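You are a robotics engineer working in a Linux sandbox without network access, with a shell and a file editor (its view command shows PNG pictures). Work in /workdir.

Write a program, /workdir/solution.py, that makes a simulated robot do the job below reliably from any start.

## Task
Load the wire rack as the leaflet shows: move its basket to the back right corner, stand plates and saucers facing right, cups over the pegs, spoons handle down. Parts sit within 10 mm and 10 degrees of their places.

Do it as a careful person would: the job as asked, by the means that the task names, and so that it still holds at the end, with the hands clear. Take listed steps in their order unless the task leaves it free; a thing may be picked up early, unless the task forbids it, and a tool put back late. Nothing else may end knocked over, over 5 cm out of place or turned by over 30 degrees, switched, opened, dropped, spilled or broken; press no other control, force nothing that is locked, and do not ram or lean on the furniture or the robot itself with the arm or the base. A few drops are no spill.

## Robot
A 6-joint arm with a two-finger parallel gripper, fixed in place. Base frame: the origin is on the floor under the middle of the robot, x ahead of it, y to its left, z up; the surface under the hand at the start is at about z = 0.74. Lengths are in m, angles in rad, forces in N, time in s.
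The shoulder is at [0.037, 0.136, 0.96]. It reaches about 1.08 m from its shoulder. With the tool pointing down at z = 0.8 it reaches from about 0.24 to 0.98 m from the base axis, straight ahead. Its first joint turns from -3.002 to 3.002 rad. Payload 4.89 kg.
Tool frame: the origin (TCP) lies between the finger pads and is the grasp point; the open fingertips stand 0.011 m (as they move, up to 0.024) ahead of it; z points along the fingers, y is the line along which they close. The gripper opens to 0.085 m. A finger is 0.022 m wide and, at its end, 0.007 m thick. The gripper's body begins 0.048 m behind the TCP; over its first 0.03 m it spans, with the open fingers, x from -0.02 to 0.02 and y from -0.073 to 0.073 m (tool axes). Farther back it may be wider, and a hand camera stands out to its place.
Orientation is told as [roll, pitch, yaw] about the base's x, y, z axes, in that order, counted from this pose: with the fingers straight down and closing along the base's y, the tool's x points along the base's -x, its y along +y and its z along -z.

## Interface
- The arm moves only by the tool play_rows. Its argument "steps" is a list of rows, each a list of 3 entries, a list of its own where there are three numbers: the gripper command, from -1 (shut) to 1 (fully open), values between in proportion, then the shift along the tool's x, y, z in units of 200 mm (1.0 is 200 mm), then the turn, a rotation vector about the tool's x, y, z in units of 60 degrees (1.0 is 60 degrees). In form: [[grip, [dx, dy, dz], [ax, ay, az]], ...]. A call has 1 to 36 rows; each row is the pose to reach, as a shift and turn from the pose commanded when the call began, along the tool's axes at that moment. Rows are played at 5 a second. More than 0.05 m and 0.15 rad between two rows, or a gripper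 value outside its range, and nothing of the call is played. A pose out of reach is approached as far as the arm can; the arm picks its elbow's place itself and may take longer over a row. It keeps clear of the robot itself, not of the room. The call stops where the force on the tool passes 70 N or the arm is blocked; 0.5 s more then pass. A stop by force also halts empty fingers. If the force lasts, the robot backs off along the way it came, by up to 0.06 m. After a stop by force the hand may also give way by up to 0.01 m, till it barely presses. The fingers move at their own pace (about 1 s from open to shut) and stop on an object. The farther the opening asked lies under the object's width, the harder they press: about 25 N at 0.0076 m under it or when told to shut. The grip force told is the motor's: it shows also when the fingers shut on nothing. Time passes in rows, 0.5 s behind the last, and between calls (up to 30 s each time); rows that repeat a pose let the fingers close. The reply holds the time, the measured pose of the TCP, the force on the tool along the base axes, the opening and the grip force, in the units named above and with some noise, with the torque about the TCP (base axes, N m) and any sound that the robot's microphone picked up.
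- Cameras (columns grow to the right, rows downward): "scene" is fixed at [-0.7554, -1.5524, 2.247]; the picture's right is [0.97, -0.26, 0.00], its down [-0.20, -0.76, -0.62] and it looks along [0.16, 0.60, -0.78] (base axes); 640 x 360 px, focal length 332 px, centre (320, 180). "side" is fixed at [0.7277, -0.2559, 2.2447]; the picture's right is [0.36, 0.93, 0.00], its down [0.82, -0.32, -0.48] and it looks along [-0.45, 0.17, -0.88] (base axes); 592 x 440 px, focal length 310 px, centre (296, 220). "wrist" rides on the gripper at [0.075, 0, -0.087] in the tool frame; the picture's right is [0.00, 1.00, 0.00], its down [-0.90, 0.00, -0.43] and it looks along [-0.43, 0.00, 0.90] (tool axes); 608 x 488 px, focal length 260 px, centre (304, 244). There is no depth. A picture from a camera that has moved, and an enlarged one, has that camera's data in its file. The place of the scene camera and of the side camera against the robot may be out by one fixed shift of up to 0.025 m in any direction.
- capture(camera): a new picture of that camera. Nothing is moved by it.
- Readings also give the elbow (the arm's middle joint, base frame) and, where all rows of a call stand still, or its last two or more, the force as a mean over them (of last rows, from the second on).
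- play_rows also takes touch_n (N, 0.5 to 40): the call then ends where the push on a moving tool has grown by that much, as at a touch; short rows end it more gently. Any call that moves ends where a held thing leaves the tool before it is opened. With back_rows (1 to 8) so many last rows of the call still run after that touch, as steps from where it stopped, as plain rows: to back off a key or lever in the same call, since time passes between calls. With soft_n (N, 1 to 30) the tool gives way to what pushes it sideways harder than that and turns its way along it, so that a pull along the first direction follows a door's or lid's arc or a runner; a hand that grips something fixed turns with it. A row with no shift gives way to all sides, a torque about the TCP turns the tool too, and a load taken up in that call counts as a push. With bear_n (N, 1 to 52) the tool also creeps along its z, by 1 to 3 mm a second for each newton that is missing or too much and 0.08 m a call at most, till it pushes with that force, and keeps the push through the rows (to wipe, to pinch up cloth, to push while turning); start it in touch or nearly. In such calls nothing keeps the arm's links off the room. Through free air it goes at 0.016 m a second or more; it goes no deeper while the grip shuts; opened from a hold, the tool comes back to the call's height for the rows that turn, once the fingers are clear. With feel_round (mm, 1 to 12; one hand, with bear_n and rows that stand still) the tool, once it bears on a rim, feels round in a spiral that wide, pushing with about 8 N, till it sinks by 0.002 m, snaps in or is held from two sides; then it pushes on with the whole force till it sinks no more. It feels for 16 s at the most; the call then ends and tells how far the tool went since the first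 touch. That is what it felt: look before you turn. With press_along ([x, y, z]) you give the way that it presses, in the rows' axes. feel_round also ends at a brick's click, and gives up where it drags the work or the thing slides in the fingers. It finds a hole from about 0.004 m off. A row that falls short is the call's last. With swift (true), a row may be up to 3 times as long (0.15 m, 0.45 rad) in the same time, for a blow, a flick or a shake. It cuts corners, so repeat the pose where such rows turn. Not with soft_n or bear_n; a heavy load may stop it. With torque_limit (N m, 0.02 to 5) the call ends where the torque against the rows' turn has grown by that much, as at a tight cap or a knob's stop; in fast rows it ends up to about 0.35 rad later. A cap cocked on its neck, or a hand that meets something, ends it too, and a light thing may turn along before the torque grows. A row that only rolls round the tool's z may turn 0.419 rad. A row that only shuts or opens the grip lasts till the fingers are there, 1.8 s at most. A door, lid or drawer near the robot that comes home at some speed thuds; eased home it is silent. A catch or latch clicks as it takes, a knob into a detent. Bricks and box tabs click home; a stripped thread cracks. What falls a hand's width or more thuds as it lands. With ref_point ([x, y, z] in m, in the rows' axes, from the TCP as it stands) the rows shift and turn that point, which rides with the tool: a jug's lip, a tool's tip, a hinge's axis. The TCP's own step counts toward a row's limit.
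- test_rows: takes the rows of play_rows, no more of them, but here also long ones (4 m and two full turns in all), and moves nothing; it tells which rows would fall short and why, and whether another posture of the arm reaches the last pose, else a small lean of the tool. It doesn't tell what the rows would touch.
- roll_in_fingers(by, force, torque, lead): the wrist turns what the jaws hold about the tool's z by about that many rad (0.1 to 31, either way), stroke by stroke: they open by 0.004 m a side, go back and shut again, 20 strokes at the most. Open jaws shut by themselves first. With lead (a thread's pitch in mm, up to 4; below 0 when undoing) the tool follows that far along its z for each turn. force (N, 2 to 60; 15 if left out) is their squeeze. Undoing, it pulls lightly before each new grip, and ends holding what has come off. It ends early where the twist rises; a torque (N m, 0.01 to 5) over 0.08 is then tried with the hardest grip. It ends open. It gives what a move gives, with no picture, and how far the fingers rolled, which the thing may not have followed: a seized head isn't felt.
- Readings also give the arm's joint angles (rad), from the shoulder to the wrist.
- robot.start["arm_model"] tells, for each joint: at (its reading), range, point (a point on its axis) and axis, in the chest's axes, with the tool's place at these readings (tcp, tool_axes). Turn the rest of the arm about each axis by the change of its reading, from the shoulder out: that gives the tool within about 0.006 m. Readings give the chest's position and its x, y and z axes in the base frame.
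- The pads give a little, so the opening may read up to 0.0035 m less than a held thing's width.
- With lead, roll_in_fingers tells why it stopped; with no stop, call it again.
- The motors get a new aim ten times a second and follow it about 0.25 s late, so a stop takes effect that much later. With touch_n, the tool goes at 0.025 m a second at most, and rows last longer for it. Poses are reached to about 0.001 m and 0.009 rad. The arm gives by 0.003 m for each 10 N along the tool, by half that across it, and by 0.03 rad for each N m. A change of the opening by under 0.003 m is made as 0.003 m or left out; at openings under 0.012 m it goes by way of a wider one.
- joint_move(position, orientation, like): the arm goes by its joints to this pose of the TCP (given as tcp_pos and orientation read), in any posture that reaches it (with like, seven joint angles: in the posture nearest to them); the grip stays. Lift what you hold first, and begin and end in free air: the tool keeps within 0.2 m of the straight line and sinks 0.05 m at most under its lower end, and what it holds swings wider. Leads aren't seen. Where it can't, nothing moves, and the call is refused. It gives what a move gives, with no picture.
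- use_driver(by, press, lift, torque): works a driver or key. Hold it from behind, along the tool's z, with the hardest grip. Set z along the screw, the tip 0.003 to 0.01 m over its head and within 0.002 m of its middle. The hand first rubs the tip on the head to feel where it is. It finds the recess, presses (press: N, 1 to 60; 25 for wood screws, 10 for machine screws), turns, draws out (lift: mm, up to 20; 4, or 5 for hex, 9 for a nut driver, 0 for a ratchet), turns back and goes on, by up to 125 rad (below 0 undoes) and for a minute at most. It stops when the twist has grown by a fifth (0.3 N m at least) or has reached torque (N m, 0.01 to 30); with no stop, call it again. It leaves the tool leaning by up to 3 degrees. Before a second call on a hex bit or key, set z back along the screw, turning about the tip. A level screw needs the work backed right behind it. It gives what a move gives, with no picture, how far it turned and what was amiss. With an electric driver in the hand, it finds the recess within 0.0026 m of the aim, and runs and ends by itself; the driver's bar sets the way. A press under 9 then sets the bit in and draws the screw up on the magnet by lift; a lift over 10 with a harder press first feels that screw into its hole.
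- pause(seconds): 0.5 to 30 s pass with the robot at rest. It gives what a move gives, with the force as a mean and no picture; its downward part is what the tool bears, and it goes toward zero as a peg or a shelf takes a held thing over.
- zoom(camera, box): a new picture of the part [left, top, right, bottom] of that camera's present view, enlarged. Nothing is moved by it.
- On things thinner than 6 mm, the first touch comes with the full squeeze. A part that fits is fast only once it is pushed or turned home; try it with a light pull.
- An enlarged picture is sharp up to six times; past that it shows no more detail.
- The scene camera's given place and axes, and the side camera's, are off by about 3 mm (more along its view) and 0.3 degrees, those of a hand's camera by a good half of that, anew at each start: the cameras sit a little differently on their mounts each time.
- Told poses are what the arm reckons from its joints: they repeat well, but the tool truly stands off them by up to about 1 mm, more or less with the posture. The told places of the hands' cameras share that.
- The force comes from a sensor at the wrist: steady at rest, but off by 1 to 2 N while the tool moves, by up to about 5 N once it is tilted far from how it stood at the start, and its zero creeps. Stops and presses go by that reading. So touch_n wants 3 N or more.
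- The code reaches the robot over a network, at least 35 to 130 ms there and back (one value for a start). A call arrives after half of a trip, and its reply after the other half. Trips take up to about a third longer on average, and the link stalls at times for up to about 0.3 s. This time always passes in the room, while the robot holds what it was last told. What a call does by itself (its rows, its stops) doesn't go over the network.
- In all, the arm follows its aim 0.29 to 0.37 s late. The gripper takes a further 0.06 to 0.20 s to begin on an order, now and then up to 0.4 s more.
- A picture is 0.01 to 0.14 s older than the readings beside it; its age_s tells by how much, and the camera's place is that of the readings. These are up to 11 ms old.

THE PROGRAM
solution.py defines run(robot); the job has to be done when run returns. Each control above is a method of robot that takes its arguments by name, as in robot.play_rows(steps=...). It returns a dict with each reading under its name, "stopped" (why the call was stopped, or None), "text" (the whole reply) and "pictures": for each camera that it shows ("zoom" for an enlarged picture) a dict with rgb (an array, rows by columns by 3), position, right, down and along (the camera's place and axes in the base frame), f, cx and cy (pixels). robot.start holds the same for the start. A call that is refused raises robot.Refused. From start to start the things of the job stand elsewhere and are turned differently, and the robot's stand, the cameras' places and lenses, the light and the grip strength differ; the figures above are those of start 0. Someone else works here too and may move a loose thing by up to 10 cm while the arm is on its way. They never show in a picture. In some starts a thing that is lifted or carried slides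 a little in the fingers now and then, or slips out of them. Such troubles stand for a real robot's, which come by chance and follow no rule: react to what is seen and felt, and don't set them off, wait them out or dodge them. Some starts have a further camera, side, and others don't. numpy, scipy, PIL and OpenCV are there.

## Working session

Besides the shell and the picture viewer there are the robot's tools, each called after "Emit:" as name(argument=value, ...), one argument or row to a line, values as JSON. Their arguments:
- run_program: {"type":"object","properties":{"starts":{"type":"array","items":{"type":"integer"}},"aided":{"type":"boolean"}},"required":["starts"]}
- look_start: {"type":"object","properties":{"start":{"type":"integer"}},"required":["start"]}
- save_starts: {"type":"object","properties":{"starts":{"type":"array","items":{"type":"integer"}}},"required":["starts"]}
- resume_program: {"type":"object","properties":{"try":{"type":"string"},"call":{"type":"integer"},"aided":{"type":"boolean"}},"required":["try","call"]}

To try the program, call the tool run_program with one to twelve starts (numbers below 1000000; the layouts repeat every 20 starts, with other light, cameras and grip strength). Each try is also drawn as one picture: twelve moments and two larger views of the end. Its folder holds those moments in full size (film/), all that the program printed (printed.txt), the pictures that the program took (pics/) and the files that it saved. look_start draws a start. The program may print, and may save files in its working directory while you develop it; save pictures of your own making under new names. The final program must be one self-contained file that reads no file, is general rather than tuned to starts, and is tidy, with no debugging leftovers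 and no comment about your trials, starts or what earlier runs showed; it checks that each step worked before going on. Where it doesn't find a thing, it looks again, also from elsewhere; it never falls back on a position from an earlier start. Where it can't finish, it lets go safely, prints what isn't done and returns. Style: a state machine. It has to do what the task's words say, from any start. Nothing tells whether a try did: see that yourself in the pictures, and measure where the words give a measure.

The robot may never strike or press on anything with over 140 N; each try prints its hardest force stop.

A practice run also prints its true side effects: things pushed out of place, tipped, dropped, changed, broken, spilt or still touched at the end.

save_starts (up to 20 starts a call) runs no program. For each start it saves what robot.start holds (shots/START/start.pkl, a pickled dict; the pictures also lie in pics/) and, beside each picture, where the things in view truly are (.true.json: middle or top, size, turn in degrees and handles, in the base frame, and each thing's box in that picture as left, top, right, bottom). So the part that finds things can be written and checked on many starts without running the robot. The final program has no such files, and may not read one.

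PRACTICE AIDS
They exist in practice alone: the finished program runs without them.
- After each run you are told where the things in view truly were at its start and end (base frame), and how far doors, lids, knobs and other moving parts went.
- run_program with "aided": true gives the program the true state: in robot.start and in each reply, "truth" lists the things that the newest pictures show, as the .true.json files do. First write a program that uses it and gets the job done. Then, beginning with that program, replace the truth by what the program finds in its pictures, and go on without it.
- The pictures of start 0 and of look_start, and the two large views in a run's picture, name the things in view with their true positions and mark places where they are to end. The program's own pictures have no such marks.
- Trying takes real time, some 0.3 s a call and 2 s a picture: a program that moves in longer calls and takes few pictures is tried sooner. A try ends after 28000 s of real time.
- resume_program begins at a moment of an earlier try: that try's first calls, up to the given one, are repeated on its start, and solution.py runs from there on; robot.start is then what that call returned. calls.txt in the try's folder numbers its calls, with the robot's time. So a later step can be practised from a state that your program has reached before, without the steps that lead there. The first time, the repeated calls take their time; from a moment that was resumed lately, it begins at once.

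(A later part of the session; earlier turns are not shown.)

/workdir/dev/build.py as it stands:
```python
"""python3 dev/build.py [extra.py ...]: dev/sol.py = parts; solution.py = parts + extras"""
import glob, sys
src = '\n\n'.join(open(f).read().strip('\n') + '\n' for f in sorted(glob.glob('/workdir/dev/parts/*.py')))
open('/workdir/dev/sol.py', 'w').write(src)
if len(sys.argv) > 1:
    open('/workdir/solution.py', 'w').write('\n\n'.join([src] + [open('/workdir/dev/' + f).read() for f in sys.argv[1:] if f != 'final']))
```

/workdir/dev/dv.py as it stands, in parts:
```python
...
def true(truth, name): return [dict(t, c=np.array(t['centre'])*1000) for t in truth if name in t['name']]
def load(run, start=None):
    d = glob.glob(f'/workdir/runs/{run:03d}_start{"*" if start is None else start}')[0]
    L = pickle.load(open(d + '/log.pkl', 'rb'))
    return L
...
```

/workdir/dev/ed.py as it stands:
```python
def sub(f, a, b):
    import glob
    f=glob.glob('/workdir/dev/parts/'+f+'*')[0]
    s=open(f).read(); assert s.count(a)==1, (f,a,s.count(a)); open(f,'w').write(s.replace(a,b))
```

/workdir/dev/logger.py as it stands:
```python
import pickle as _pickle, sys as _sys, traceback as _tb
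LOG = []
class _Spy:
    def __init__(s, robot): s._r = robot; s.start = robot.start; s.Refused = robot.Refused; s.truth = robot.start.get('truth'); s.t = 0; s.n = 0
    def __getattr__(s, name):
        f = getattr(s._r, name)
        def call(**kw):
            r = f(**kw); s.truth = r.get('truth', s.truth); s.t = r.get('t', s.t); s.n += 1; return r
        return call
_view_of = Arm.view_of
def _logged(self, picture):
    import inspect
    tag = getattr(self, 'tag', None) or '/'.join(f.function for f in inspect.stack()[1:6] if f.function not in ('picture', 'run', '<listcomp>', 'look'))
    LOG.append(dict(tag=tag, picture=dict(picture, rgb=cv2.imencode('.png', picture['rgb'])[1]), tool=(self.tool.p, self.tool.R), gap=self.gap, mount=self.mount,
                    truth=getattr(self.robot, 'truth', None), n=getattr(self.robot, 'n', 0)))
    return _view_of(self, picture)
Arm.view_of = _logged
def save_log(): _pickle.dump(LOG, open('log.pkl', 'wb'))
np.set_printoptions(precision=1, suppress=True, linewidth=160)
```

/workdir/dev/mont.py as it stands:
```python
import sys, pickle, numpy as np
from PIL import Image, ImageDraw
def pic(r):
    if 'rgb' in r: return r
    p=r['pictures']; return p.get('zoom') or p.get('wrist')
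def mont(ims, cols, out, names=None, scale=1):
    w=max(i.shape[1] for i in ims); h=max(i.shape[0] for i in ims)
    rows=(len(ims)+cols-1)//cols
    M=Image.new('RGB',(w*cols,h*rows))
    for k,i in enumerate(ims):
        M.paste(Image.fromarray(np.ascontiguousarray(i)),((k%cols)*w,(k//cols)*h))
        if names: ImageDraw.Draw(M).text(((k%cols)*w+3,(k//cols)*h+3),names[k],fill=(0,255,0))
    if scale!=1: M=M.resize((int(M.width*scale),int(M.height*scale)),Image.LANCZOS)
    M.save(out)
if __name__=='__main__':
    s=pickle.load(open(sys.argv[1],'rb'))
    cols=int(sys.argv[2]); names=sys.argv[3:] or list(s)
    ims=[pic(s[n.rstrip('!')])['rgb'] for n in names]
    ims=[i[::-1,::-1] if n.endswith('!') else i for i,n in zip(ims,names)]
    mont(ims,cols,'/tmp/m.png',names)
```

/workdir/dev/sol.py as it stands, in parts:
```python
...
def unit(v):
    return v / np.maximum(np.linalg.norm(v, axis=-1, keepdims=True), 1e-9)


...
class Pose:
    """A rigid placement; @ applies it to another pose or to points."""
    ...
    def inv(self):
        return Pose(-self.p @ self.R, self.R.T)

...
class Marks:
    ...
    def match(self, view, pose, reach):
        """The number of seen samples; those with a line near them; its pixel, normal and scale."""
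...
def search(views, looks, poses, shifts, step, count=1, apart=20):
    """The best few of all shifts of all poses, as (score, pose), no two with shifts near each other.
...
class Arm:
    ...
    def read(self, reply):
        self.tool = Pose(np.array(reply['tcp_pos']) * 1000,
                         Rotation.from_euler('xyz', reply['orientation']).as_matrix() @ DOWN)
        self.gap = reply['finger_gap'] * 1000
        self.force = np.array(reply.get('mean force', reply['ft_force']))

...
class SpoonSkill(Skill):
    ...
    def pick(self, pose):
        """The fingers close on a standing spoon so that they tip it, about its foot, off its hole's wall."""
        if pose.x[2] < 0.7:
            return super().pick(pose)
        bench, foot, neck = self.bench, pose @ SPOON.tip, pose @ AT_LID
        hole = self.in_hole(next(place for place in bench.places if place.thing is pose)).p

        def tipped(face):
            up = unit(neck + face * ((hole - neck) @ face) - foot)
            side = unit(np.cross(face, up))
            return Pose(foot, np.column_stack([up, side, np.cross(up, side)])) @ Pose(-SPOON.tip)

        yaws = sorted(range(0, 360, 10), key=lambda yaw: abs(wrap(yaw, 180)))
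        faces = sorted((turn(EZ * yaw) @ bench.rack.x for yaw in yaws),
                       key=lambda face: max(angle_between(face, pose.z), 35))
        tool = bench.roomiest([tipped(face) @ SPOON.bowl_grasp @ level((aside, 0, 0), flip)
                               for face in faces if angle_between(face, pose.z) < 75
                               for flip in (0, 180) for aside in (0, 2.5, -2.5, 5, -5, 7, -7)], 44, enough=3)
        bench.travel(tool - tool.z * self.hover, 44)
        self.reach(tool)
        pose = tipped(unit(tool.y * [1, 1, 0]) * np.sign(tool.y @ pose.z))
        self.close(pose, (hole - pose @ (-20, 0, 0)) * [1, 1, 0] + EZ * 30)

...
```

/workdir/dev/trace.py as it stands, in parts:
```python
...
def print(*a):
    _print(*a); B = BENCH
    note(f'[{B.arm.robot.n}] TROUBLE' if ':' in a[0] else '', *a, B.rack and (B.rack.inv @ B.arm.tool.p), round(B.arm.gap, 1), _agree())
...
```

```bash
cd /workdir; cat > /tmp/a.py <<'EOF'
exec(open('/workdir/dev/dv.py').read())
for run,st,lo,hi in ((29,205,390,545),(28,202,335,395),(28,206,360,510)):
    L=load(run,st); print(run,st); last=None
    for e in L:
        if lo<e['n']<hi and e.get('place') and 'spoon' in e['place']:
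            rack=Pose(*e['rack'])
            sp=sorted([( *(rack.inv@s['c']).round().astype(int).tolist(),s['tilt']) for s in true(e['truth'],'coffee') if (rack.inv@s['c'])[2]>60],key=lambda t:-t[1])
            b=[(rack.inv@s['c']).round().astype(int).tolist() for s in true(e['truth'],'slotted')]
            if sp and (sp,b)!=last and 'examine' in e['tag'] and 'follow' in e['tag']: print('  ',e['n'],e['place'],b,sp)
            if 'follow' in e['tag']: last=(sp,b)
EOF
python3 /tmp/a.py; sed -n '/^\[510\] spoon 3/,/^\[537\]/p' runs/029_start205/log.txt | cut -c1-150; sed -n '/^\[363\] spoon 2/,/^\[390\]/p' runs/028_start202/log.txt | cut -c1-150; sed -n '/^\[477\] spoon 3/,/^\[504\]/p' runs/028_start206/log.txt | cut -c1-150
```

```text
29 205
   416 spoon 2 [[103, -84, 80]] [(106, -16, 88, 94), (109, -55, 86, 79), (108, -150, 88, 97)]
   443 spoon 3 [[102, -84, 80]] [(92, -17, 87, 82), (106, -56, 88, 94), (108, -150, 88, 97)]
   513 spoon 3 [[102, -84, 80]] [(92, -17, 87, 82), (106, -56, 88, 94), (110, -115, 86, 79), (108, -150, 88, 97)]
28 202
   366 spoon 2 [[100, -85, 82]] [(105, -20, 90, 94), (105, -56, 89, 93), (104, -150, 90, 93)]
   393 spoon 3 [[99, -84, 82]] [(102, -19, 90, 101), (104, -55, 90, 94), (91, -149, 89, 81)]
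28 206
   388 spoon 2 [[102, -85, 82]] [(106, -18, 90, 94), (108, -54, 88, 81), (106, -150, 90, 94)]
   415 spoon 3 [[100, -85, 82]] [(102, -12, 90, 94), (104, -55, 90, 94), (106, -150, 90, 94)]
   480 spoon 3 [[100, -85, 82]] [(102, -12, 90, 94), (104, -55, 90, 94), (107, -115, 88, 81), (105, -150, 90, 94)]
[510] spoon 3 exam bad [ 107.8 -115.8   86.4] lean[ 11. -11.] f-176 | T[ 110 -115   86] y-46 t79 [0.79, 0.67, 0.64, 0.57, 0.66, 0.79]
      [511] travel [139.2 -84.8 214. ] 12.9 [-0.6 -0.  -0.4] B T[102 -84  80] y-88 t0 S T[106 -56  88] y1 t94
  rack [686.2  34.4 763.7] -0.09 [0.46]
[513] basket exam GOOD [100.2 -84.8  82.1] y1.9 t0.0 | T[102 -84  80] y-88 t0 [0.46, 0.82, 0.83]
      [514] travel [ 113.6 -135.6  182.8] 44.0 [ 0.1  0.6 -0.1] B T[102 -84  80] y-88 t0 S T[ 108 -150   88] y2 t97
      [515] reach [ 113.5 -135.4  182.1] 44.0 [ 0.3  1.  -0.7] B T[102 -84  80] y-88 t0 S T[ 108 -150   88] y2 t97
      [517] feel [ 109.  -128.1  148.8] 44.0 [0.7 0.5 0.3] B T[102 -84  80] y-88 t0 S T[ 110 -115   86] y-46 t79
      [518] close [ 109.7 -128.4  148.2] 6.7 [ 1.   0.5 -0.2] B T[102 -84  80] y-89 t0 S T[ 104 -115   87] y-64 t84
  [518] took 6.7 yaw-89 [ 102.5 -116.2   87.4] lean[  7. -11.] f-177 | T[ 104 -115   87] y-64 t84 []
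      [519] lift [ 112.2 -128.8  178.7] 6.7 [ 0.9  0.5 -1.1] B T[102 -84  80] y-89 t0 S T[ 106 -115  117] y-64 t84
      [520] stand [ 104.1 -113.1  182.5] 6.7 [ 0.2 -0.7 -1.3] B T[102 -84  80] y-89 t0 S T[ 105 -111  120] y-94 t90
      [521] stand [  98.2 -113.4  181.3] 6.7 [ 0.4  0.4 -1.4] B T[102 -84  80] y-89 t0 S T[ 100 -113  119] y105 t90
      [523] feel [ 108.1 -112.4  159.8] 6.7 [ 0.7 -0.4 -0.5] B T[102 -84  80] y-89 t0 S T[ 106 -113   97] y32 t93
      [524] feel [ 108.  -112.2  151. ] 6.7 [0.3 0.1 0.7] B T[102 -84  80] y-89 t0 S T[ 106 -113   88] y32 t93
    touch [-0.  -0.6 -7.8] [0.3 0.1 0.7]
      [526] feel [ 108.1 -112.2  151. ] 6.7 [ 0.1 -0.4  0.8] B T[102 -84  80] y-89 t0 S T[ 106 -113   88] y32 t93
    touch [-0.1 -0.6 -7.8] [ 0.1 -0.4  0.8]
    felt [-0.2 -0.3  1.7]
      [528] seat [ 108.1 -112.2  151.1] 6.7 [ 0.  -0.2  0.5] B T[102 -84  80] y-89 t0 S T[ 106 -113   88] y32 t93
      [529] release [ 108.1 -112.2  151. ] 31.9 [ 0.1 -0.2  0. ] B T[102 -84  80] y-89 t0 S T[ 107 -113   88] y26 t94
      [530] stand [ 108.3 -112.   186.2] 31.9 [-0.2 -0.3 -1.1] B T[102 -84  80] y-89 t0 S T[ 107 -113   88] y26 t94
      [531] travel [ 108.9 -112.5  212.3] 31.9 [-0.1 -0.6 -1.2] B T[102 -84  80] y-89 t0 S T[ 107 -113   88] y26 t94
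[537] spoon 3 exam GOOD [ 104.  -113.3   89.3] lean[4. 2.] f1 | T[ 107 -113   88] y26 t94 [0.91, 0.91, 0.89, 0.92, 0.7, 0.9]
[363] spoon 2 exam bad [103.8 -55.1  88. ] lean[12. 12.] f137 | T[105 -56  89] y55 t93 [0.89, 0.62, 0.65, 0.64, 0.66, 0.84]
      [364] travel [139.4 -85.1 213.4] 12.8 [-0.6 -1.  -0.2] B T[100 -85  82] y-90 t0 S T[105 -56  89] y55 t93
  rack [687.5  35.1 762. ] -0.11 [0.47]
[366] basket exam GOOD [100.3 -84.4  82.2] y-0.5 t0.0 | T[101 -85  82] y-90 t0 [0.47, 0.84, 0.85]
      [367] travel [118.2 -31.5 182.7] 44.1 [-0.7 -2.2  1.1] B T[101 -85  82] y-90 t0 S T[106 -20  90] y-2 t94
      [368] reach [118.7 -32.4 181.5] 44.1 [-0.5 -2.1  1.1] B T[101 -85  82] y-90 t0 S T[106 -20  90] y-2 t94
      [370] feel [113.2 -38.8 148.2] 44.1 [-0.5 -2.   1.3] B T[101 -85  82] y-90 t0 S T[106 -20  90] y-2 t94
      [371] close [113.3 -39.  148.2] 6.7 [-0.9 -1.8  0.8] B T[ 98 -84  82] y-90 t0 S T[102 -55  89] y50 t83
  [371] took 6.7 yaw-101 [102.3 -53.4  88.1] lean[10. 13.] f166 | T[102 -55  89] y50 t83 []
      [372] lift [116.7 -38.1 178.6] 6.7 [-1.3 -2.   0.5] B T[ 98 -84  82] y-90 t0 S T[106 -54 119] y50 t83
      [373] stand [103.1 -56.9 182.6] 6.7 [ 0.  -0.4 -0.3] B T[ 98 -84  82] y-90 t0 S T[103 -59 120] y-106 t90
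      [374] stand [ 98.6 -56.6 182. ] 6.7 [ 0.   0.  -0.4] B T[ 98 -84  82] y-90 t0 S T[ 99 -54 119] y94 t90
      [376] feel [106.6 -57.  159.7] 6.7 [-0.7 -0.8 -0.1] B T[ 98 -84  82] y-90 t0 S T[103 -55  97] y30 t93
      [377] feel [106.4 -56.9 152.5] 6.7 [-0.4 -0.6  0.4] B T[ 99 -84  82] y-91 t0 S T[103 -55  90] y29 t93
    touch [ 0.9 -0.1 -8.9] [-0.4 -0.6  0.4]
      [379] feel [106.4 -56.9 152.5] 6.7 [-0.7 -0.8  0.3] B T[ 99 -84  82] y-90 t0 S T[103 -55  90] y29 t93
    touch [ 0.9 -0.1 -8.9] [-0.7 -0.8  0.3]
    felt [-0.4 -0.6  1. ]
      [381] seat [106.4 -56.9 152.5] 6.7 [-0.6 -0.8  0.3] B T[ 99 -84  82] y-90 t0 S T[103 -55  90] y29 t93
      [382] release [106.4 -57.  152.5] 31.9 [-0.6 -0.8  0.1] B T[ 99 -84  82] y-90 t0 S T[104 -55  90] y26 t94
      [383] stand [107.3 -57.  187.6] 31.9 [-0.5 -0.6 -0.4] B T[ 99 -84  82] y-90 t0 S T[104 -55  90] y26 t94
      [384] travel [107.3 -56.9 211.9] 31.9 [-0.3 -1.4 -0.5] B T[ 99 -84  82] y-90 t0 S T[104 -55  90] y26 t94
[390] spoon 2 exam GOOD [102.5 -54.2  90.2] lean[3. 1.] f1 | T[104 -55  90] y26 t94 [0.95, 0.95, 0.95, 0.94, 0.63, 0.95]
[477] spoon 3 exam bad [ 106.6 -114.5   87. ] lean[ 11. -12.] f-171 | T[ 107 -115   88] y-50 t81 [0.8, 0.78, 0.52, 0.5, 0.73, 0.76]
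      [478] travel [139.2 -85.6 213.7] 12.7 [-0.1  0.9  0.6] B T[100 -85  82] y-89 t0 S T[104 -55  90] y2 t94
  rack [320.2 440.3 762.3] 44.99 [0.5]
[480] basket exam GOOD [100.1 -83.9  82.1] y0.6 t0.0 | T[100 -85  82] y-89 t0 [0.5, 0.81, 0.81]
      [481] travel [ 112.8 -136.1  182.6] 44.1 [-0.4  0.5  1.8] B T[100 -85  82] y-89 t0 S T[ 106 -150   90] y1 t94
      [482] reach [ 113.5 -136.3  182.6] 44.1 [-0.4  0.5  1.2] B T[100 -85  82] y-89 t0 S T[ 106 -150   90] y1 t94
      [484] feel [ 108.4 -128.6  148.7] 44.1 [-0.6  0.2  1.5] B T[100 -85  82] y-89 t0 S T[ 107 -115   88] y-50 t81
      [485] close [ 108.5 -128.6  148.4] 6.8 [-0.5  0.6  1.4] B T[ 97 -85  82] y-91 t0 S T[ 100 -115   89] y-61 t83
  [485] took 6.8 yaw-89 [ 101.7 -115.    88. ] lean[  7. -13.] f-177 | T[ 100 -115   89] y-61 t83 []
      [486] lift [ 111.9 -129.9  178.5] 6.8 [-0.3  0.3  0.6] B T[ 97 -85  82] y-91 t0 S T[ 104 -116  119] y-61 t83
      [487] stand [ 102.9 -111.6  182.3] 6.8 [0.3 0.4 0.6] B T[ 97 -85  82] y-91 t0 S T[ 103 -112  121] y90 t90
      [488] stand [  98.  -112.4  182.1] 6.8 [-0.3  0.8  0.1] B T[ 97 -85  82] y-91 t0 S T[  99 -113  120] y-131 t90
      [490] feel [ 107.9 -112.   159.2] 6.8 [0.1 0.7 0.2] B T[ 99 -86  82] y-89 t0 S T[ 104 -113   97] y4 t93
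      [491] feel [ 108.6 -112.2  151.8] 7.2 [0.1 1.  1.4] B T[ 99 -86  82] y-89 t0 S T[ 104 -113   90] y2 t93
    touch [-0.6 -0.3 -8.7] [0.1 1.  1.4]
      [493] feel [ 108.6 -112.2  151.8] 7.2 [-0.1  0.4  1.4] B T[ 99 -86  82] y-89 t0 S T[ 104 -113   90] y2 t93
    touch [-0.6 -0.3 -8.7] [-0.1  0.4  1.4]
    felt [ 0.1 -0.2  1.2]
      [495] seat [ 108.6 -112.2  151.8] 7.2 [-0.1  0.5  1.2] B T[ 99 -86  82] y-89 t0 S T[ 104 -113   90] y2 t93
      [496] release [ 108.6 -112.2  151.8] 31.9 [-0.   0.5  1. ] B T[ 99 -86  82] y-89 t0 S T[ 105 -114   90] y-1 t93
      [497] stand [ 108.5 -112.5  186.8] 31.9 [-0.3  0.4  0.5] B T[ 99 -86  82] y-89 t0 S T[ 105 -114   90] y-1 t93
      [498] travel [ 108.2 -112.2  212.3] 31.9 [0.  0.6 0. ] B T[ 99 -86  82] y-89 t0 S T[ 105 -114   90] y-1 t93
[504] spoon 3 exam GOOD [ 104.3 -112.9   89.9] lean[ 4. -0.] f0 | T[ 105 -114   90] y-1 t93 [0.96, 0.68, 0.9, 0.82, 0.69, 0.96]
```

```bash
cd /workdir; python3 - <<'EOF'
exec(open('/workdir/dev/ed.py').read())
sub('60', '''        """The fingers close on a standing spoon so that they tip it, about its foot, off its hole's wall."""''',
 '''        """The fingers close on a standing spoon so that its neck and its foot come off the hole's walls."""''')
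sub('60', '''            up = unit(neck + face * ((hole - neck) @ face) - foot)
            side = unit(np.cross(face, up))
            return Pose(foot, np''', '''            low = foot + face * np.clip((hole - foot) @ face, -3, 3)
            up = unit(neck + face * ((hole - neck) @ face) - low)
            side = unit(np.cross(face, up))
            return Pose(low, np''')
EOF
cat > dev/nodish.py <<'EOF'
_leaflet = leaflet
def leaflet(bench):
    return [p for p in _leaflet(bench) if not isinstance(p.skill, DishSkill)]
EOF
cat > /tmp/shift.py <<'EOF'
import re,glob,collections,sys,numpy as np
for pat in sys.argv[1:]:
    st=collections.defaultdict(list); redo=0; n=0
    for f in sorted(glob.glob(f'/workdir/runs/{pat}*/log.txt')):
        prev=None;k=0;last=None; n+=1; good=set()
        for line in open(f):
            g=re.search(r'(spoon \d) exam (\w+)',line)
            if g:
                if g[2]=='GOOD': good.add(g[1])
                elif g[1] in good: redo+=1; good.discard(g[1])
            m=re.match(r'\s+\[(\d+)\] (\w+) .* B T\[([^\]]*)\] y(-?\d+) t(\d+) S',line)
            if not m: continue
            p=np.array(m[3].split(),float); name=m[2]
            if prev is not None: st[name].append((p-prev)[:2])
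            prev=p
    print(pat,n,'runs; spoons set again',redo)
    for k in ('close','lift','stand','feel','release'):
        v=np.array(st[k]); d=np.linalg.norm(v,axis=1); print('   ',k,len(v),v.mean(0).round(2),d.mean().round(2),(d>1.5).sum())
EOF
python3 /tmp/shift.py '02[4-9]'; python3 dev/build.py logger.py trace.py nodish.py; python3 -c "import solution"
```

```text
02[4-9] 20 runs; spoons set again 7
    close 84 [-0.13  0.05] 0.3 3
    lift 84 [-0.01 -0.02] 0.15 0
    stand 243 [0. 0.] 0.0 0
    feel 477 [0.01 0.  ] 0.01 2
    release 156 [ 0.02 -0.01] 0.05 0
```

Emit:
run_program(
  starts=[222,225,226,224,221,242],
  aided=true,
)

```text
start 222: the program ran to its end; ended at 699 s after 433 calls; force stops 0; side effects: none; picture: runs/030_start222/film.png
truly, at the start (base frame, m): slotted basket middle [0.63, 0.092, 0.844], turned -90.0 degrees; tea plate middle [0.658, 0.296, 0.845], turned -90.0 degrees; tea plate middle [0.658, 0.434, 0.845], turned -90.0 degrees; tea plate middle [0.658, 0.331, 0.845], turned -90.0 degrees; small saucer middle [0.658, 0.259, 0.835], turned -90.0 degrees; small saucer middle [0.658, 0.397, 0.835], turned -90.0 degrees; small saucer middle [0.658, 0.362, 0.835], turned -90.0 degrees; demitasse cup middle [0.718, -0.23, 0.792], turned -90.0 degrees; coffee spoon middle [0.602, -0.202, 0.773], turned 0.0 degrees; demitasse cup middle [0.718, -0.33, 0.792], turned -90.0 degrees; coffee spoon middle [0.601, -0.255, 0.773], turned 0.0 degrees; demitasse cup middle [0.806, -0.23, 0.792], turned -90.0 degrees; coffee spoon middle [0.601, -0.308, 0.773], turned 0.0 degrees; demitasse cup middle [0.806, -0.33, 0.792], turned -90.0 degrees; coffee spoon middle [0.601, -0.361, 0.773], turned 0.0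 degrees
truly, at the end (base frame, m): slotted basket middle [0.79, -0.05, 0.844], turned -90.0 degrees; tea plate middle [0.658, 0.296, 0.845], turned -90.0 degrees; tea plate middle [0.658, 0.434, 0.845], turned -90.0 degrees; tea plate middle [0.658, 0.331, 0.845], turned -90.0 degrees; small saucer middle [0.658, 0.259, 0.835], turned -90.0 degrees; small saucer middle [0.658, 0.397, 0.835], turned -90.0 degrees; demitasse cup middle [0.772, 0.161, 0.812], turned 0.0 degrees; coffee spoon middle [0.794, 0.016, 0.852], turned 0.0 degrees; demitasse cup middle [0.691, -0.093, 0.812], turned -30.0 degrees; coffee spoon middle [0.794, -0.117, 0.852], turned 0.0 degrees; demitasse cup middle [0.773, 0.071, 0.812], turned -90.0 degrees; coffee spoon middle [0.794, -0.021, 0.852], turned -1.0 degrees; demitasse cup middle [0.602, -0.092, 0.812], turned -42.0 degrees; coffee spoon middle [0.794, -0.077, 0.852], turned 1.0 degrees; small wire rack middle [0.685, 0.035, 0.814], turned -90.0 degrees; rack kit board middle [0.688, 0.035, 0.796], turned -90.0 degrees
The rack is loaded.

start 225: the program ran to its end; ended at 712 s after 453 calls; force stops 0; side effects: none; picture: runs/030_start225/film.png
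truly, at the start (base frame, m): slotted basket middle [0.63, 0.092, 0.844], turned -90.0 degrees; tea plate middle [0.658, 0.296, 0.845], turned -90.0 degrees; tea plate middle [0.658, 0.434, 0.845], turned -90.0 degrees; tea plate middle [0.658, 0.331, 0.845], turned -90.0 degrees; small saucer middle [0.658, 0.259, 0.835], turned -90.0 degrees; small saucer middle [0.658, 0.397, 0.835], turned -90.0 degrees; small saucer middle [0.658, 0.362, 0.835], turned -90.0 degrees; demitasse cup middle [0.718, -0.23, 0.792], turned -90.0 degrees; coffee spoon middle [0.602, -0.202, 0.773], turned 0.0 degrees; demitasse cup middle [0.718, -0.33, 0.792], turned -90.0 degrees; coffee spoon middle [0.602, -0.255, 0.773], turned 0.0 degrees; demitasse cup middle [0.806, -0.23, 0.792], turned -90.0 degrees; coffee spoon middle [0.602, -0.308, 0.773], turned 0.0 degrees; demitasse cup middle [0.806, -0.33, 0.792], turned -90.0 degrees; coffee spoon middle [0.602, -0.361, 0.773], turned 0.0 degrees; small wire rack middle [0.685, 0.035, 0.814], turned -90.0 degrees
truly, at the end (base frame, m): slotted basket middle [0.79, -0.049, 0.844], turned -90.0 degrees; tea plate middle [0.658, 0.296, 0.845], turned -90.0 degrees; tea plate middle [0.658, 0.434, 0.845], turned -90.0 degrees; tea plate middle [0.658, 0.331, 0.845], turned -90.0 degrees; small saucer middle [0.658, 0.259, 0.835], turned -90.0 degrees; small saucer middle [0.658, 0.397, 0.835], turned -90.0 degrees; small saucer middle [0.658, 0.362, 0.835], turned -90.0 degrees; demitasse cup middle [0.772, 0.161, 0.812], turned -45.0 degrees; coffee spoon middle [0.794, 0.015, 0.852], turned 0.0 degrees; demitasse cup middle [0.693, -0.091, 0.812], turned -32.0 degrees; coffee spoon middle [0.794, -0.116, 0.852], turned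 2.0 degrees; demitasse cup middle [0.772, 0.071, 0.812], turned -135.0 degrees; coffee spoon middle [0.794, -0.022, 0.852], turned 0.0 degrees; demitasse cup middle [0.602, -0.092, 0.812], turned -45.0 degrees; coffee spoon middle [0.794, -0.08, 0.852], turned 0.0 degrees; small wire rack middle [0.685, 0.035, 0.814], turned -90.0 degrees
spoon 4: the fingers do not hold it as they should
The rack is loaded.

start 226: the program ran to its end; ended at 681 s after 433 calls; force stops 0; side effects: none; picture: runs/030_start226/film.png
truly, at the start (base frame, m): slotted basket middle [0.239, 0.44, 0.844], turned -45.0 degrees; tea plate middle [0.115, 0.604, 0.845], turned -45.0 degrees; tea plate middle [0.017, 0.701, 0.845], turned -45.0 degrees; tea plate middle [0.09, 0.628, 0.845], turned -45.0 degrees; small saucer middle [0.141, 0.577, 0.835], turned -45.0 degrees; small saucer middle [0.043, 0.675, 0.835], turned -45.0 degrees; demitasse cup middle [0.529, 0.274, 0.792], turned -45.0 degrees; coffee spoon middle [0.427, 0.212, 0.773], turned 45.0 degrees; demitasse cup middle [0.6, 0.204, 0.792], turned -45.0 degrees; coffee spoon middle [0.464, 0.174, 0.773], turned 45.0 degrees; demitasse cup middle [0.591, 0.337, 0.792], turned -45.0 degrees; coffee spoon middle [0.502, 0.137, 0.773], turned 45.0 degrees; demitasse cup middle [0.662, 0.266, 0.792], turned -45.0 degrees; coffee spoon middle [0.539, 0.099, 0.773], turned 45.0 degrees; small wire rack middle [0.318, 0.439, 0.814], turned -45.0 degrees; rack kit board middle [0.32, 0.441, 0.796], turned -45.0 degrees
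truly, at the end (base frame, m): slotted basket middle [0.452, 0.452, 0.844], turned -45.0 degrees; tea plate middle [0.115, 0.604, 0.845], turned -45.0 degrees; tea plate middle [0.017, 0.701, 0.845], turned -45.0 degrees; tea plate middle [0.09, 0.628, 0.845], turned -45.0 degrees; small saucer middle [0.141, 0.577, 0.835], turned -45.0 degrees; small saucer middle [0.043, 0.675, 0.835], turned -45.0 degrees; demitasse cup middle [0.292, 0.589, 0.812], turned 45.0 degrees; coffee spoon middle [0.409, 0.501, 0.852], turned 45.0 degrees; demitasse cup middle [0.414, 0.354, 0.812], turned 14.0 degrees; coffee spoon middle [0.502, 0.407, 0.852], turned 45.0 degrees; demitasse cup middle [0.356, 0.526, 0.812], turned -60.0 degrees; coffee spoon middle [0.436, 0.474, 0.852], turned 44.0 degrees; demitasse cup middle [0.35, 0.293, 0.812], turned 180.0 degrees; coffee spoon middle [0.476, 0.434, 0.852], turned 46.0 degrees; small wire rack middle [0.318, 0.439, 0.814], turned -45.0 degrees; rack leaflet middle [0.482, 0.69, 0.873], turned -42.0 degrees
The rack is loaded.

start 224: the program ran to its end; ended at 723 s after 434 calls; force stops 0; side effects: none; picture: runs/030_start224/film.png
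truly, at the start (base frame, m): slotted basket middle [0.53, 0.192, 0.844], turned -90.0 degrees; tea plate middle [0.558, 0.396, 0.845], turned -90.0 degrees; tea plate middle [0.558, 0.534, 0.845], turned -90.0 degrees; tea plate middle [0.558, 0.431, 0.845], turned -90.0 degrees; small saucer middle [0.558, 0.359, 0.835], turned -90.0 degrees; small saucer middle [0.558, 0.497, 0.835], turned -90.0 degrees; small saucer middle [0.558, 0.462, 0.835], turned -90.0 degrees; demitasse cup middle [0.618, -0.13, 0.792], turned -90.0 degrees; coffee spoon middle [0.502, -0.102, 0.773], turned 0.0 degrees; demitasse cup middle [0.618, -0.23, 0.792], turned -90.0 degrees; coffee spoon middle [0.501, -0.155, 0.773], turned 0.0 degrees; demitasse cup middle [0.706, -0.13, 0.792], turned -90.0 degrees; coffee spoon middle [0.501, -0.208, 0.773], turned 0.0 degrees; demitasse cup middle [0.706, -0.23, 0.792], turned -90.0 degrees; coffee spoon middle [0.501, -0.261, 0.773], turned 0.0 degrees; small wire rack middle [0.585, 0.135, 0.814], turned -90.0 degrees
truly, at the end (base frame, m): slotted basket middle [0.691, 0.05, 0.844], turned -90.0 degrees; tea plate middle [0.558, 0.396, 0.845], turned -90.0 degrees; tea plate middle [0.558, 0.534, 0.845], turned -90.0 degrees; tea plate middle [0.558, 0.431, 0.845], turned -90.0 degrees; small saucer middle [0.558, 0.359, 0.835], turned -90.0 degrees; small saucer middle [0.558, 0.497, 0.835], turned -90.0 degrees; demitasse cup middle [0.674, 0.263, 0.812], turned 135.0 degrees; coffee spoon middle [0.696, 0.116, 0.852], turned 1.0 degrees; demitasse cup middle [0.593, 0.007, 0.812], turned -15.0 degrees; coffee spoon middle [0.695, -0.015, 0.852], turned 1.0 degrees; demitasse cup middle [0.675, 0.169, 0.812], turned 90.0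 degrees; coffee spoon middle [0.695, 0.079, 0.852], turned 0.0 degrees; demitasse cup middle [0.502, 0.008, 0.812], turned -45.0 degrees; coffee spoon middle [0.695, 0.02, 0.852], turned 0.0 degrees; small wire rack middle [0.585, 0.135, 0.814], turned -90.0 degrees; rack kit board middle [0.588, 0.135, 0.796], turned -90.0 degrees
The rack is loaded.

start 221: the program ran to its end; ended at 693 s after 433 calls; force stops 0; side effects: none; picture: runs/030_start221/film.png
truly, at the start (base frame, m): slotted basket middle [0.53, 0.142, 0.844], turned -90.0 degrees; tea plate middle [0.558, 0.346, 0.845], turned -90.0 degrees; tea plate middle [0.558, 0.484, 0.845], turned -90.0 degrees; tea plate middle [0.558, 0.381, 0.845], turned -90.0 degrees; small saucer middle [0.558, 0.309, 0.835], turned -90.0 degrees; small saucer middle [0.558, 0.447, 0.835], turned -90.0 degrees; demitasse cup middle [0.618, -0.18, 0.792], turned -90.0 degrees; coffee spoon middle [0.502, -0.152, 0.773], turned 0.0 degrees; demitasse cup middle [0.618, -0.28, 0.792], turned -90.0 degrees; coffee spoon middle [0.502, -0.205, 0.773], turned 0.0 degrees; demitasse cup middle [0.706, -0.18, 0.792], turned -90.0 degrees; coffee spoon middle [0.502, -0.258, 0.773], turned 0.0 degrees; demitasse cup middle [0.706, -0.28, 0.792], turned -90.0 degrees; coffee spoon middle [0.502, -0.311, 0.773], turned 0.0 degrees; small wire rack middle [0.585, 0.085, 0.814], turned -90.0 degrees
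truly, at the end (base frame, m): slotted basket middle [0.69, -0.001, 0.844], turned -90.0 degrees; tea plate middle [0.558, 0.346, 0.845], turned -90.0 degrees; tea plate middle [0.558, 0.484, 0.845], turned -90.0 degrees; tea plate middle [0.558, 0.381, 0.845], turned -90.0 degrees; small saucer middle [0.558, 0.309, 0.835], turned -90.0 degrees; small saucer middle [0.558, 0.447, 0.835], turned -90.0 degrees; demitasse cup middle [0.675, 0.213, 0.812], turned 135.0 degrees; coffee spoon middle [0.695, 0.065, 0.852], turned -1.0 degrees; demitasse cup middle [0.592, -0.041, 0.812], turned -30.0 degrees; coffee spoon middle [0.694, -0.068, 0.852], turned 0.0 degrees; demitasse cup middle [0.674, 0.12, 0.812], turned 45.0 degrees; coffee spoon middle [0.694, 0.027, 0.852], turned -1.0 degrees; demitasse cup middle [0.503, -0.042, 0.812], turned -45.0 degrees; coffee spoon middle [0.694, -0.03, 0.852], turned 1.0 degrees; small wire rack middle [0.585, 0.085, 0.814], turned -90.0 degrees; rack kit board middle [0.588, 0.085, 0.796], turned -90.0 degrees
The rack is loaded.

start 242: the program ran to its end; ended at 818 s after 481 calls; force stops 0; side effects: none; picture: runs/030_start242/film.png
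truly, at the start (base frame, m): slotted basket middle [0.63, 0.092, 0.844], turned -90.0 degrees; tea plate middle [0.658, 0.296, 0.845], turned -90.0 degrees; tea plate middle [0.658, 0.434, 0.845], turned -90.0 degrees; tea plate middle [0.658, 0.331, 0.845], turned -90.0 degrees; small saucer middle [0.658, 0.259, 0.835], turned -90.0 degrees; small saucer middle [0.658, 0.397, 0.835], turned -90.0 degrees; small saucer middle [0.658, 0.362, 0.835], turned -90.0 degrees; demitasse cup middle [0.718, -0.23, 0.792], turned -90.0 degrees; coffee spoon middle [0.602, -0.202, 0.773], turned 0.0 degrees; demitasse cup middle [0.718, -0.33, 0.792], turned -90.0 degrees; coffee spoon middle [0.601, -0.255, 0.773], turned 0.0 degrees; demitasse cup middle [0.806, -0.23, 0.792], turned -90.0 degrees; coffee spoon middle [0.601, -0.308, 0.773], turned 0.0 degrees; demitasse cup middle [0.806, -0.33, 0.792], turned -90.0 degrees; coffee spoon middle [0.601, -0.361, 0.773], turned 0.0 degrees
truly, at the end (base frame, m): slotted basket middle [0.79, -0.05, 0.844], turned -90.0 degrees; tea plate middle [0.658, 0.296, 0.845], turned -90.0 degrees; tea plate middle [0.658, 0.434, 0.845], turned -90.0 degrees; tea plate middle [0.658, 0.331, 0.845], turned -90.0 degrees; small saucer middle [0.658, 0.259, 0.835], turned -90.0 degrees; small saucer middle [0.658, 0.397, 0.835], turned -90.0 degrees; small saucer middle [0.658, 0.362, 0.835], turned -90.0 degrees; demitasse cup middle [0.773, 0.161, 0.812], turned 0.0 degrees; coffee spoon middle [0.794, 0.016, 0.852], turned 1.0 degrees; demitasse cup middle [0.692, -0.091, 0.812], turned -25.0 degrees; coffee spoon middle [0.794, -0.116, 0.852], turned 1.0 degrees; demitasse cup middle [0.773, 0.071, 0.812], turned -90.0 degrees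; coffee spoon middle [0.794, -0.023, 0.852], turned 1.0 degrees; demitasse cup middle [0.603, -0.091, 0.812], turned -47.0 degrees; coffee spoon middle [0.794, -0.079, 0.852], turned 1.0 degrees; small wire rack middle [0.685, 0.035, 0.814], turned -90.0 degrees
spoon 4: it slipped out of the fingers
The rack is loaded.
```

```bash
cd /workdir && ls dev dev/parts && ls runs | tail -20 && python3 /tmp/shift.py '02[4-9]' 030
```

```text
dev:
aided.py
build.py
collect1.py
dv.py
ed.py
final_v4.py
fitrack.py
lib0.py
lib1.py
logger.py
mess.py
mont.py
nodish.py
parts
parts_v1
parts_v2
parts_v3
parts_v4
r.py
resume.py
sol.py
sumlog.py
tools.py
trace.py

dev/parts:
00_head.py
10_geometry.py
15_hand.py
20_vision.py
30_rack.py
40_parts.py
50_arm.py
55_bench.py
60_skills.py
70_machine.py
026_start106
026_start107
026_start108
026_start109
027_start101
027_start104
028_start200
028_start201
028_start202
028_start206
029_start203
029_start204
029_start205
029_start207
030_start221
030_start222
030_start224
030_start225
030_start226
030_start242
02[4-9] 20 runs; spoons set again 7
    close 84 [-0.13  0.05] 0.3 3
    lift 84 [-0.01 -0.02] 0.15 0
    stand 243 [0. 0.] 0.0 0
    feel 477 [0.01 0.  ] 0.01 2
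    release 156 [ 0.02 -0.01] 0.05 0
030 6 runs; spoons set again 0
    close 24 [0.08 0.  ] 0.08 0
    lift 24 [0.   0.04] 0.12 0
    stand 72 [0. 0.] 0.0 0
    feel 144 [0. 0.] 0.0 0
    release 48 [0.02 0.  ] 0.02 0
```

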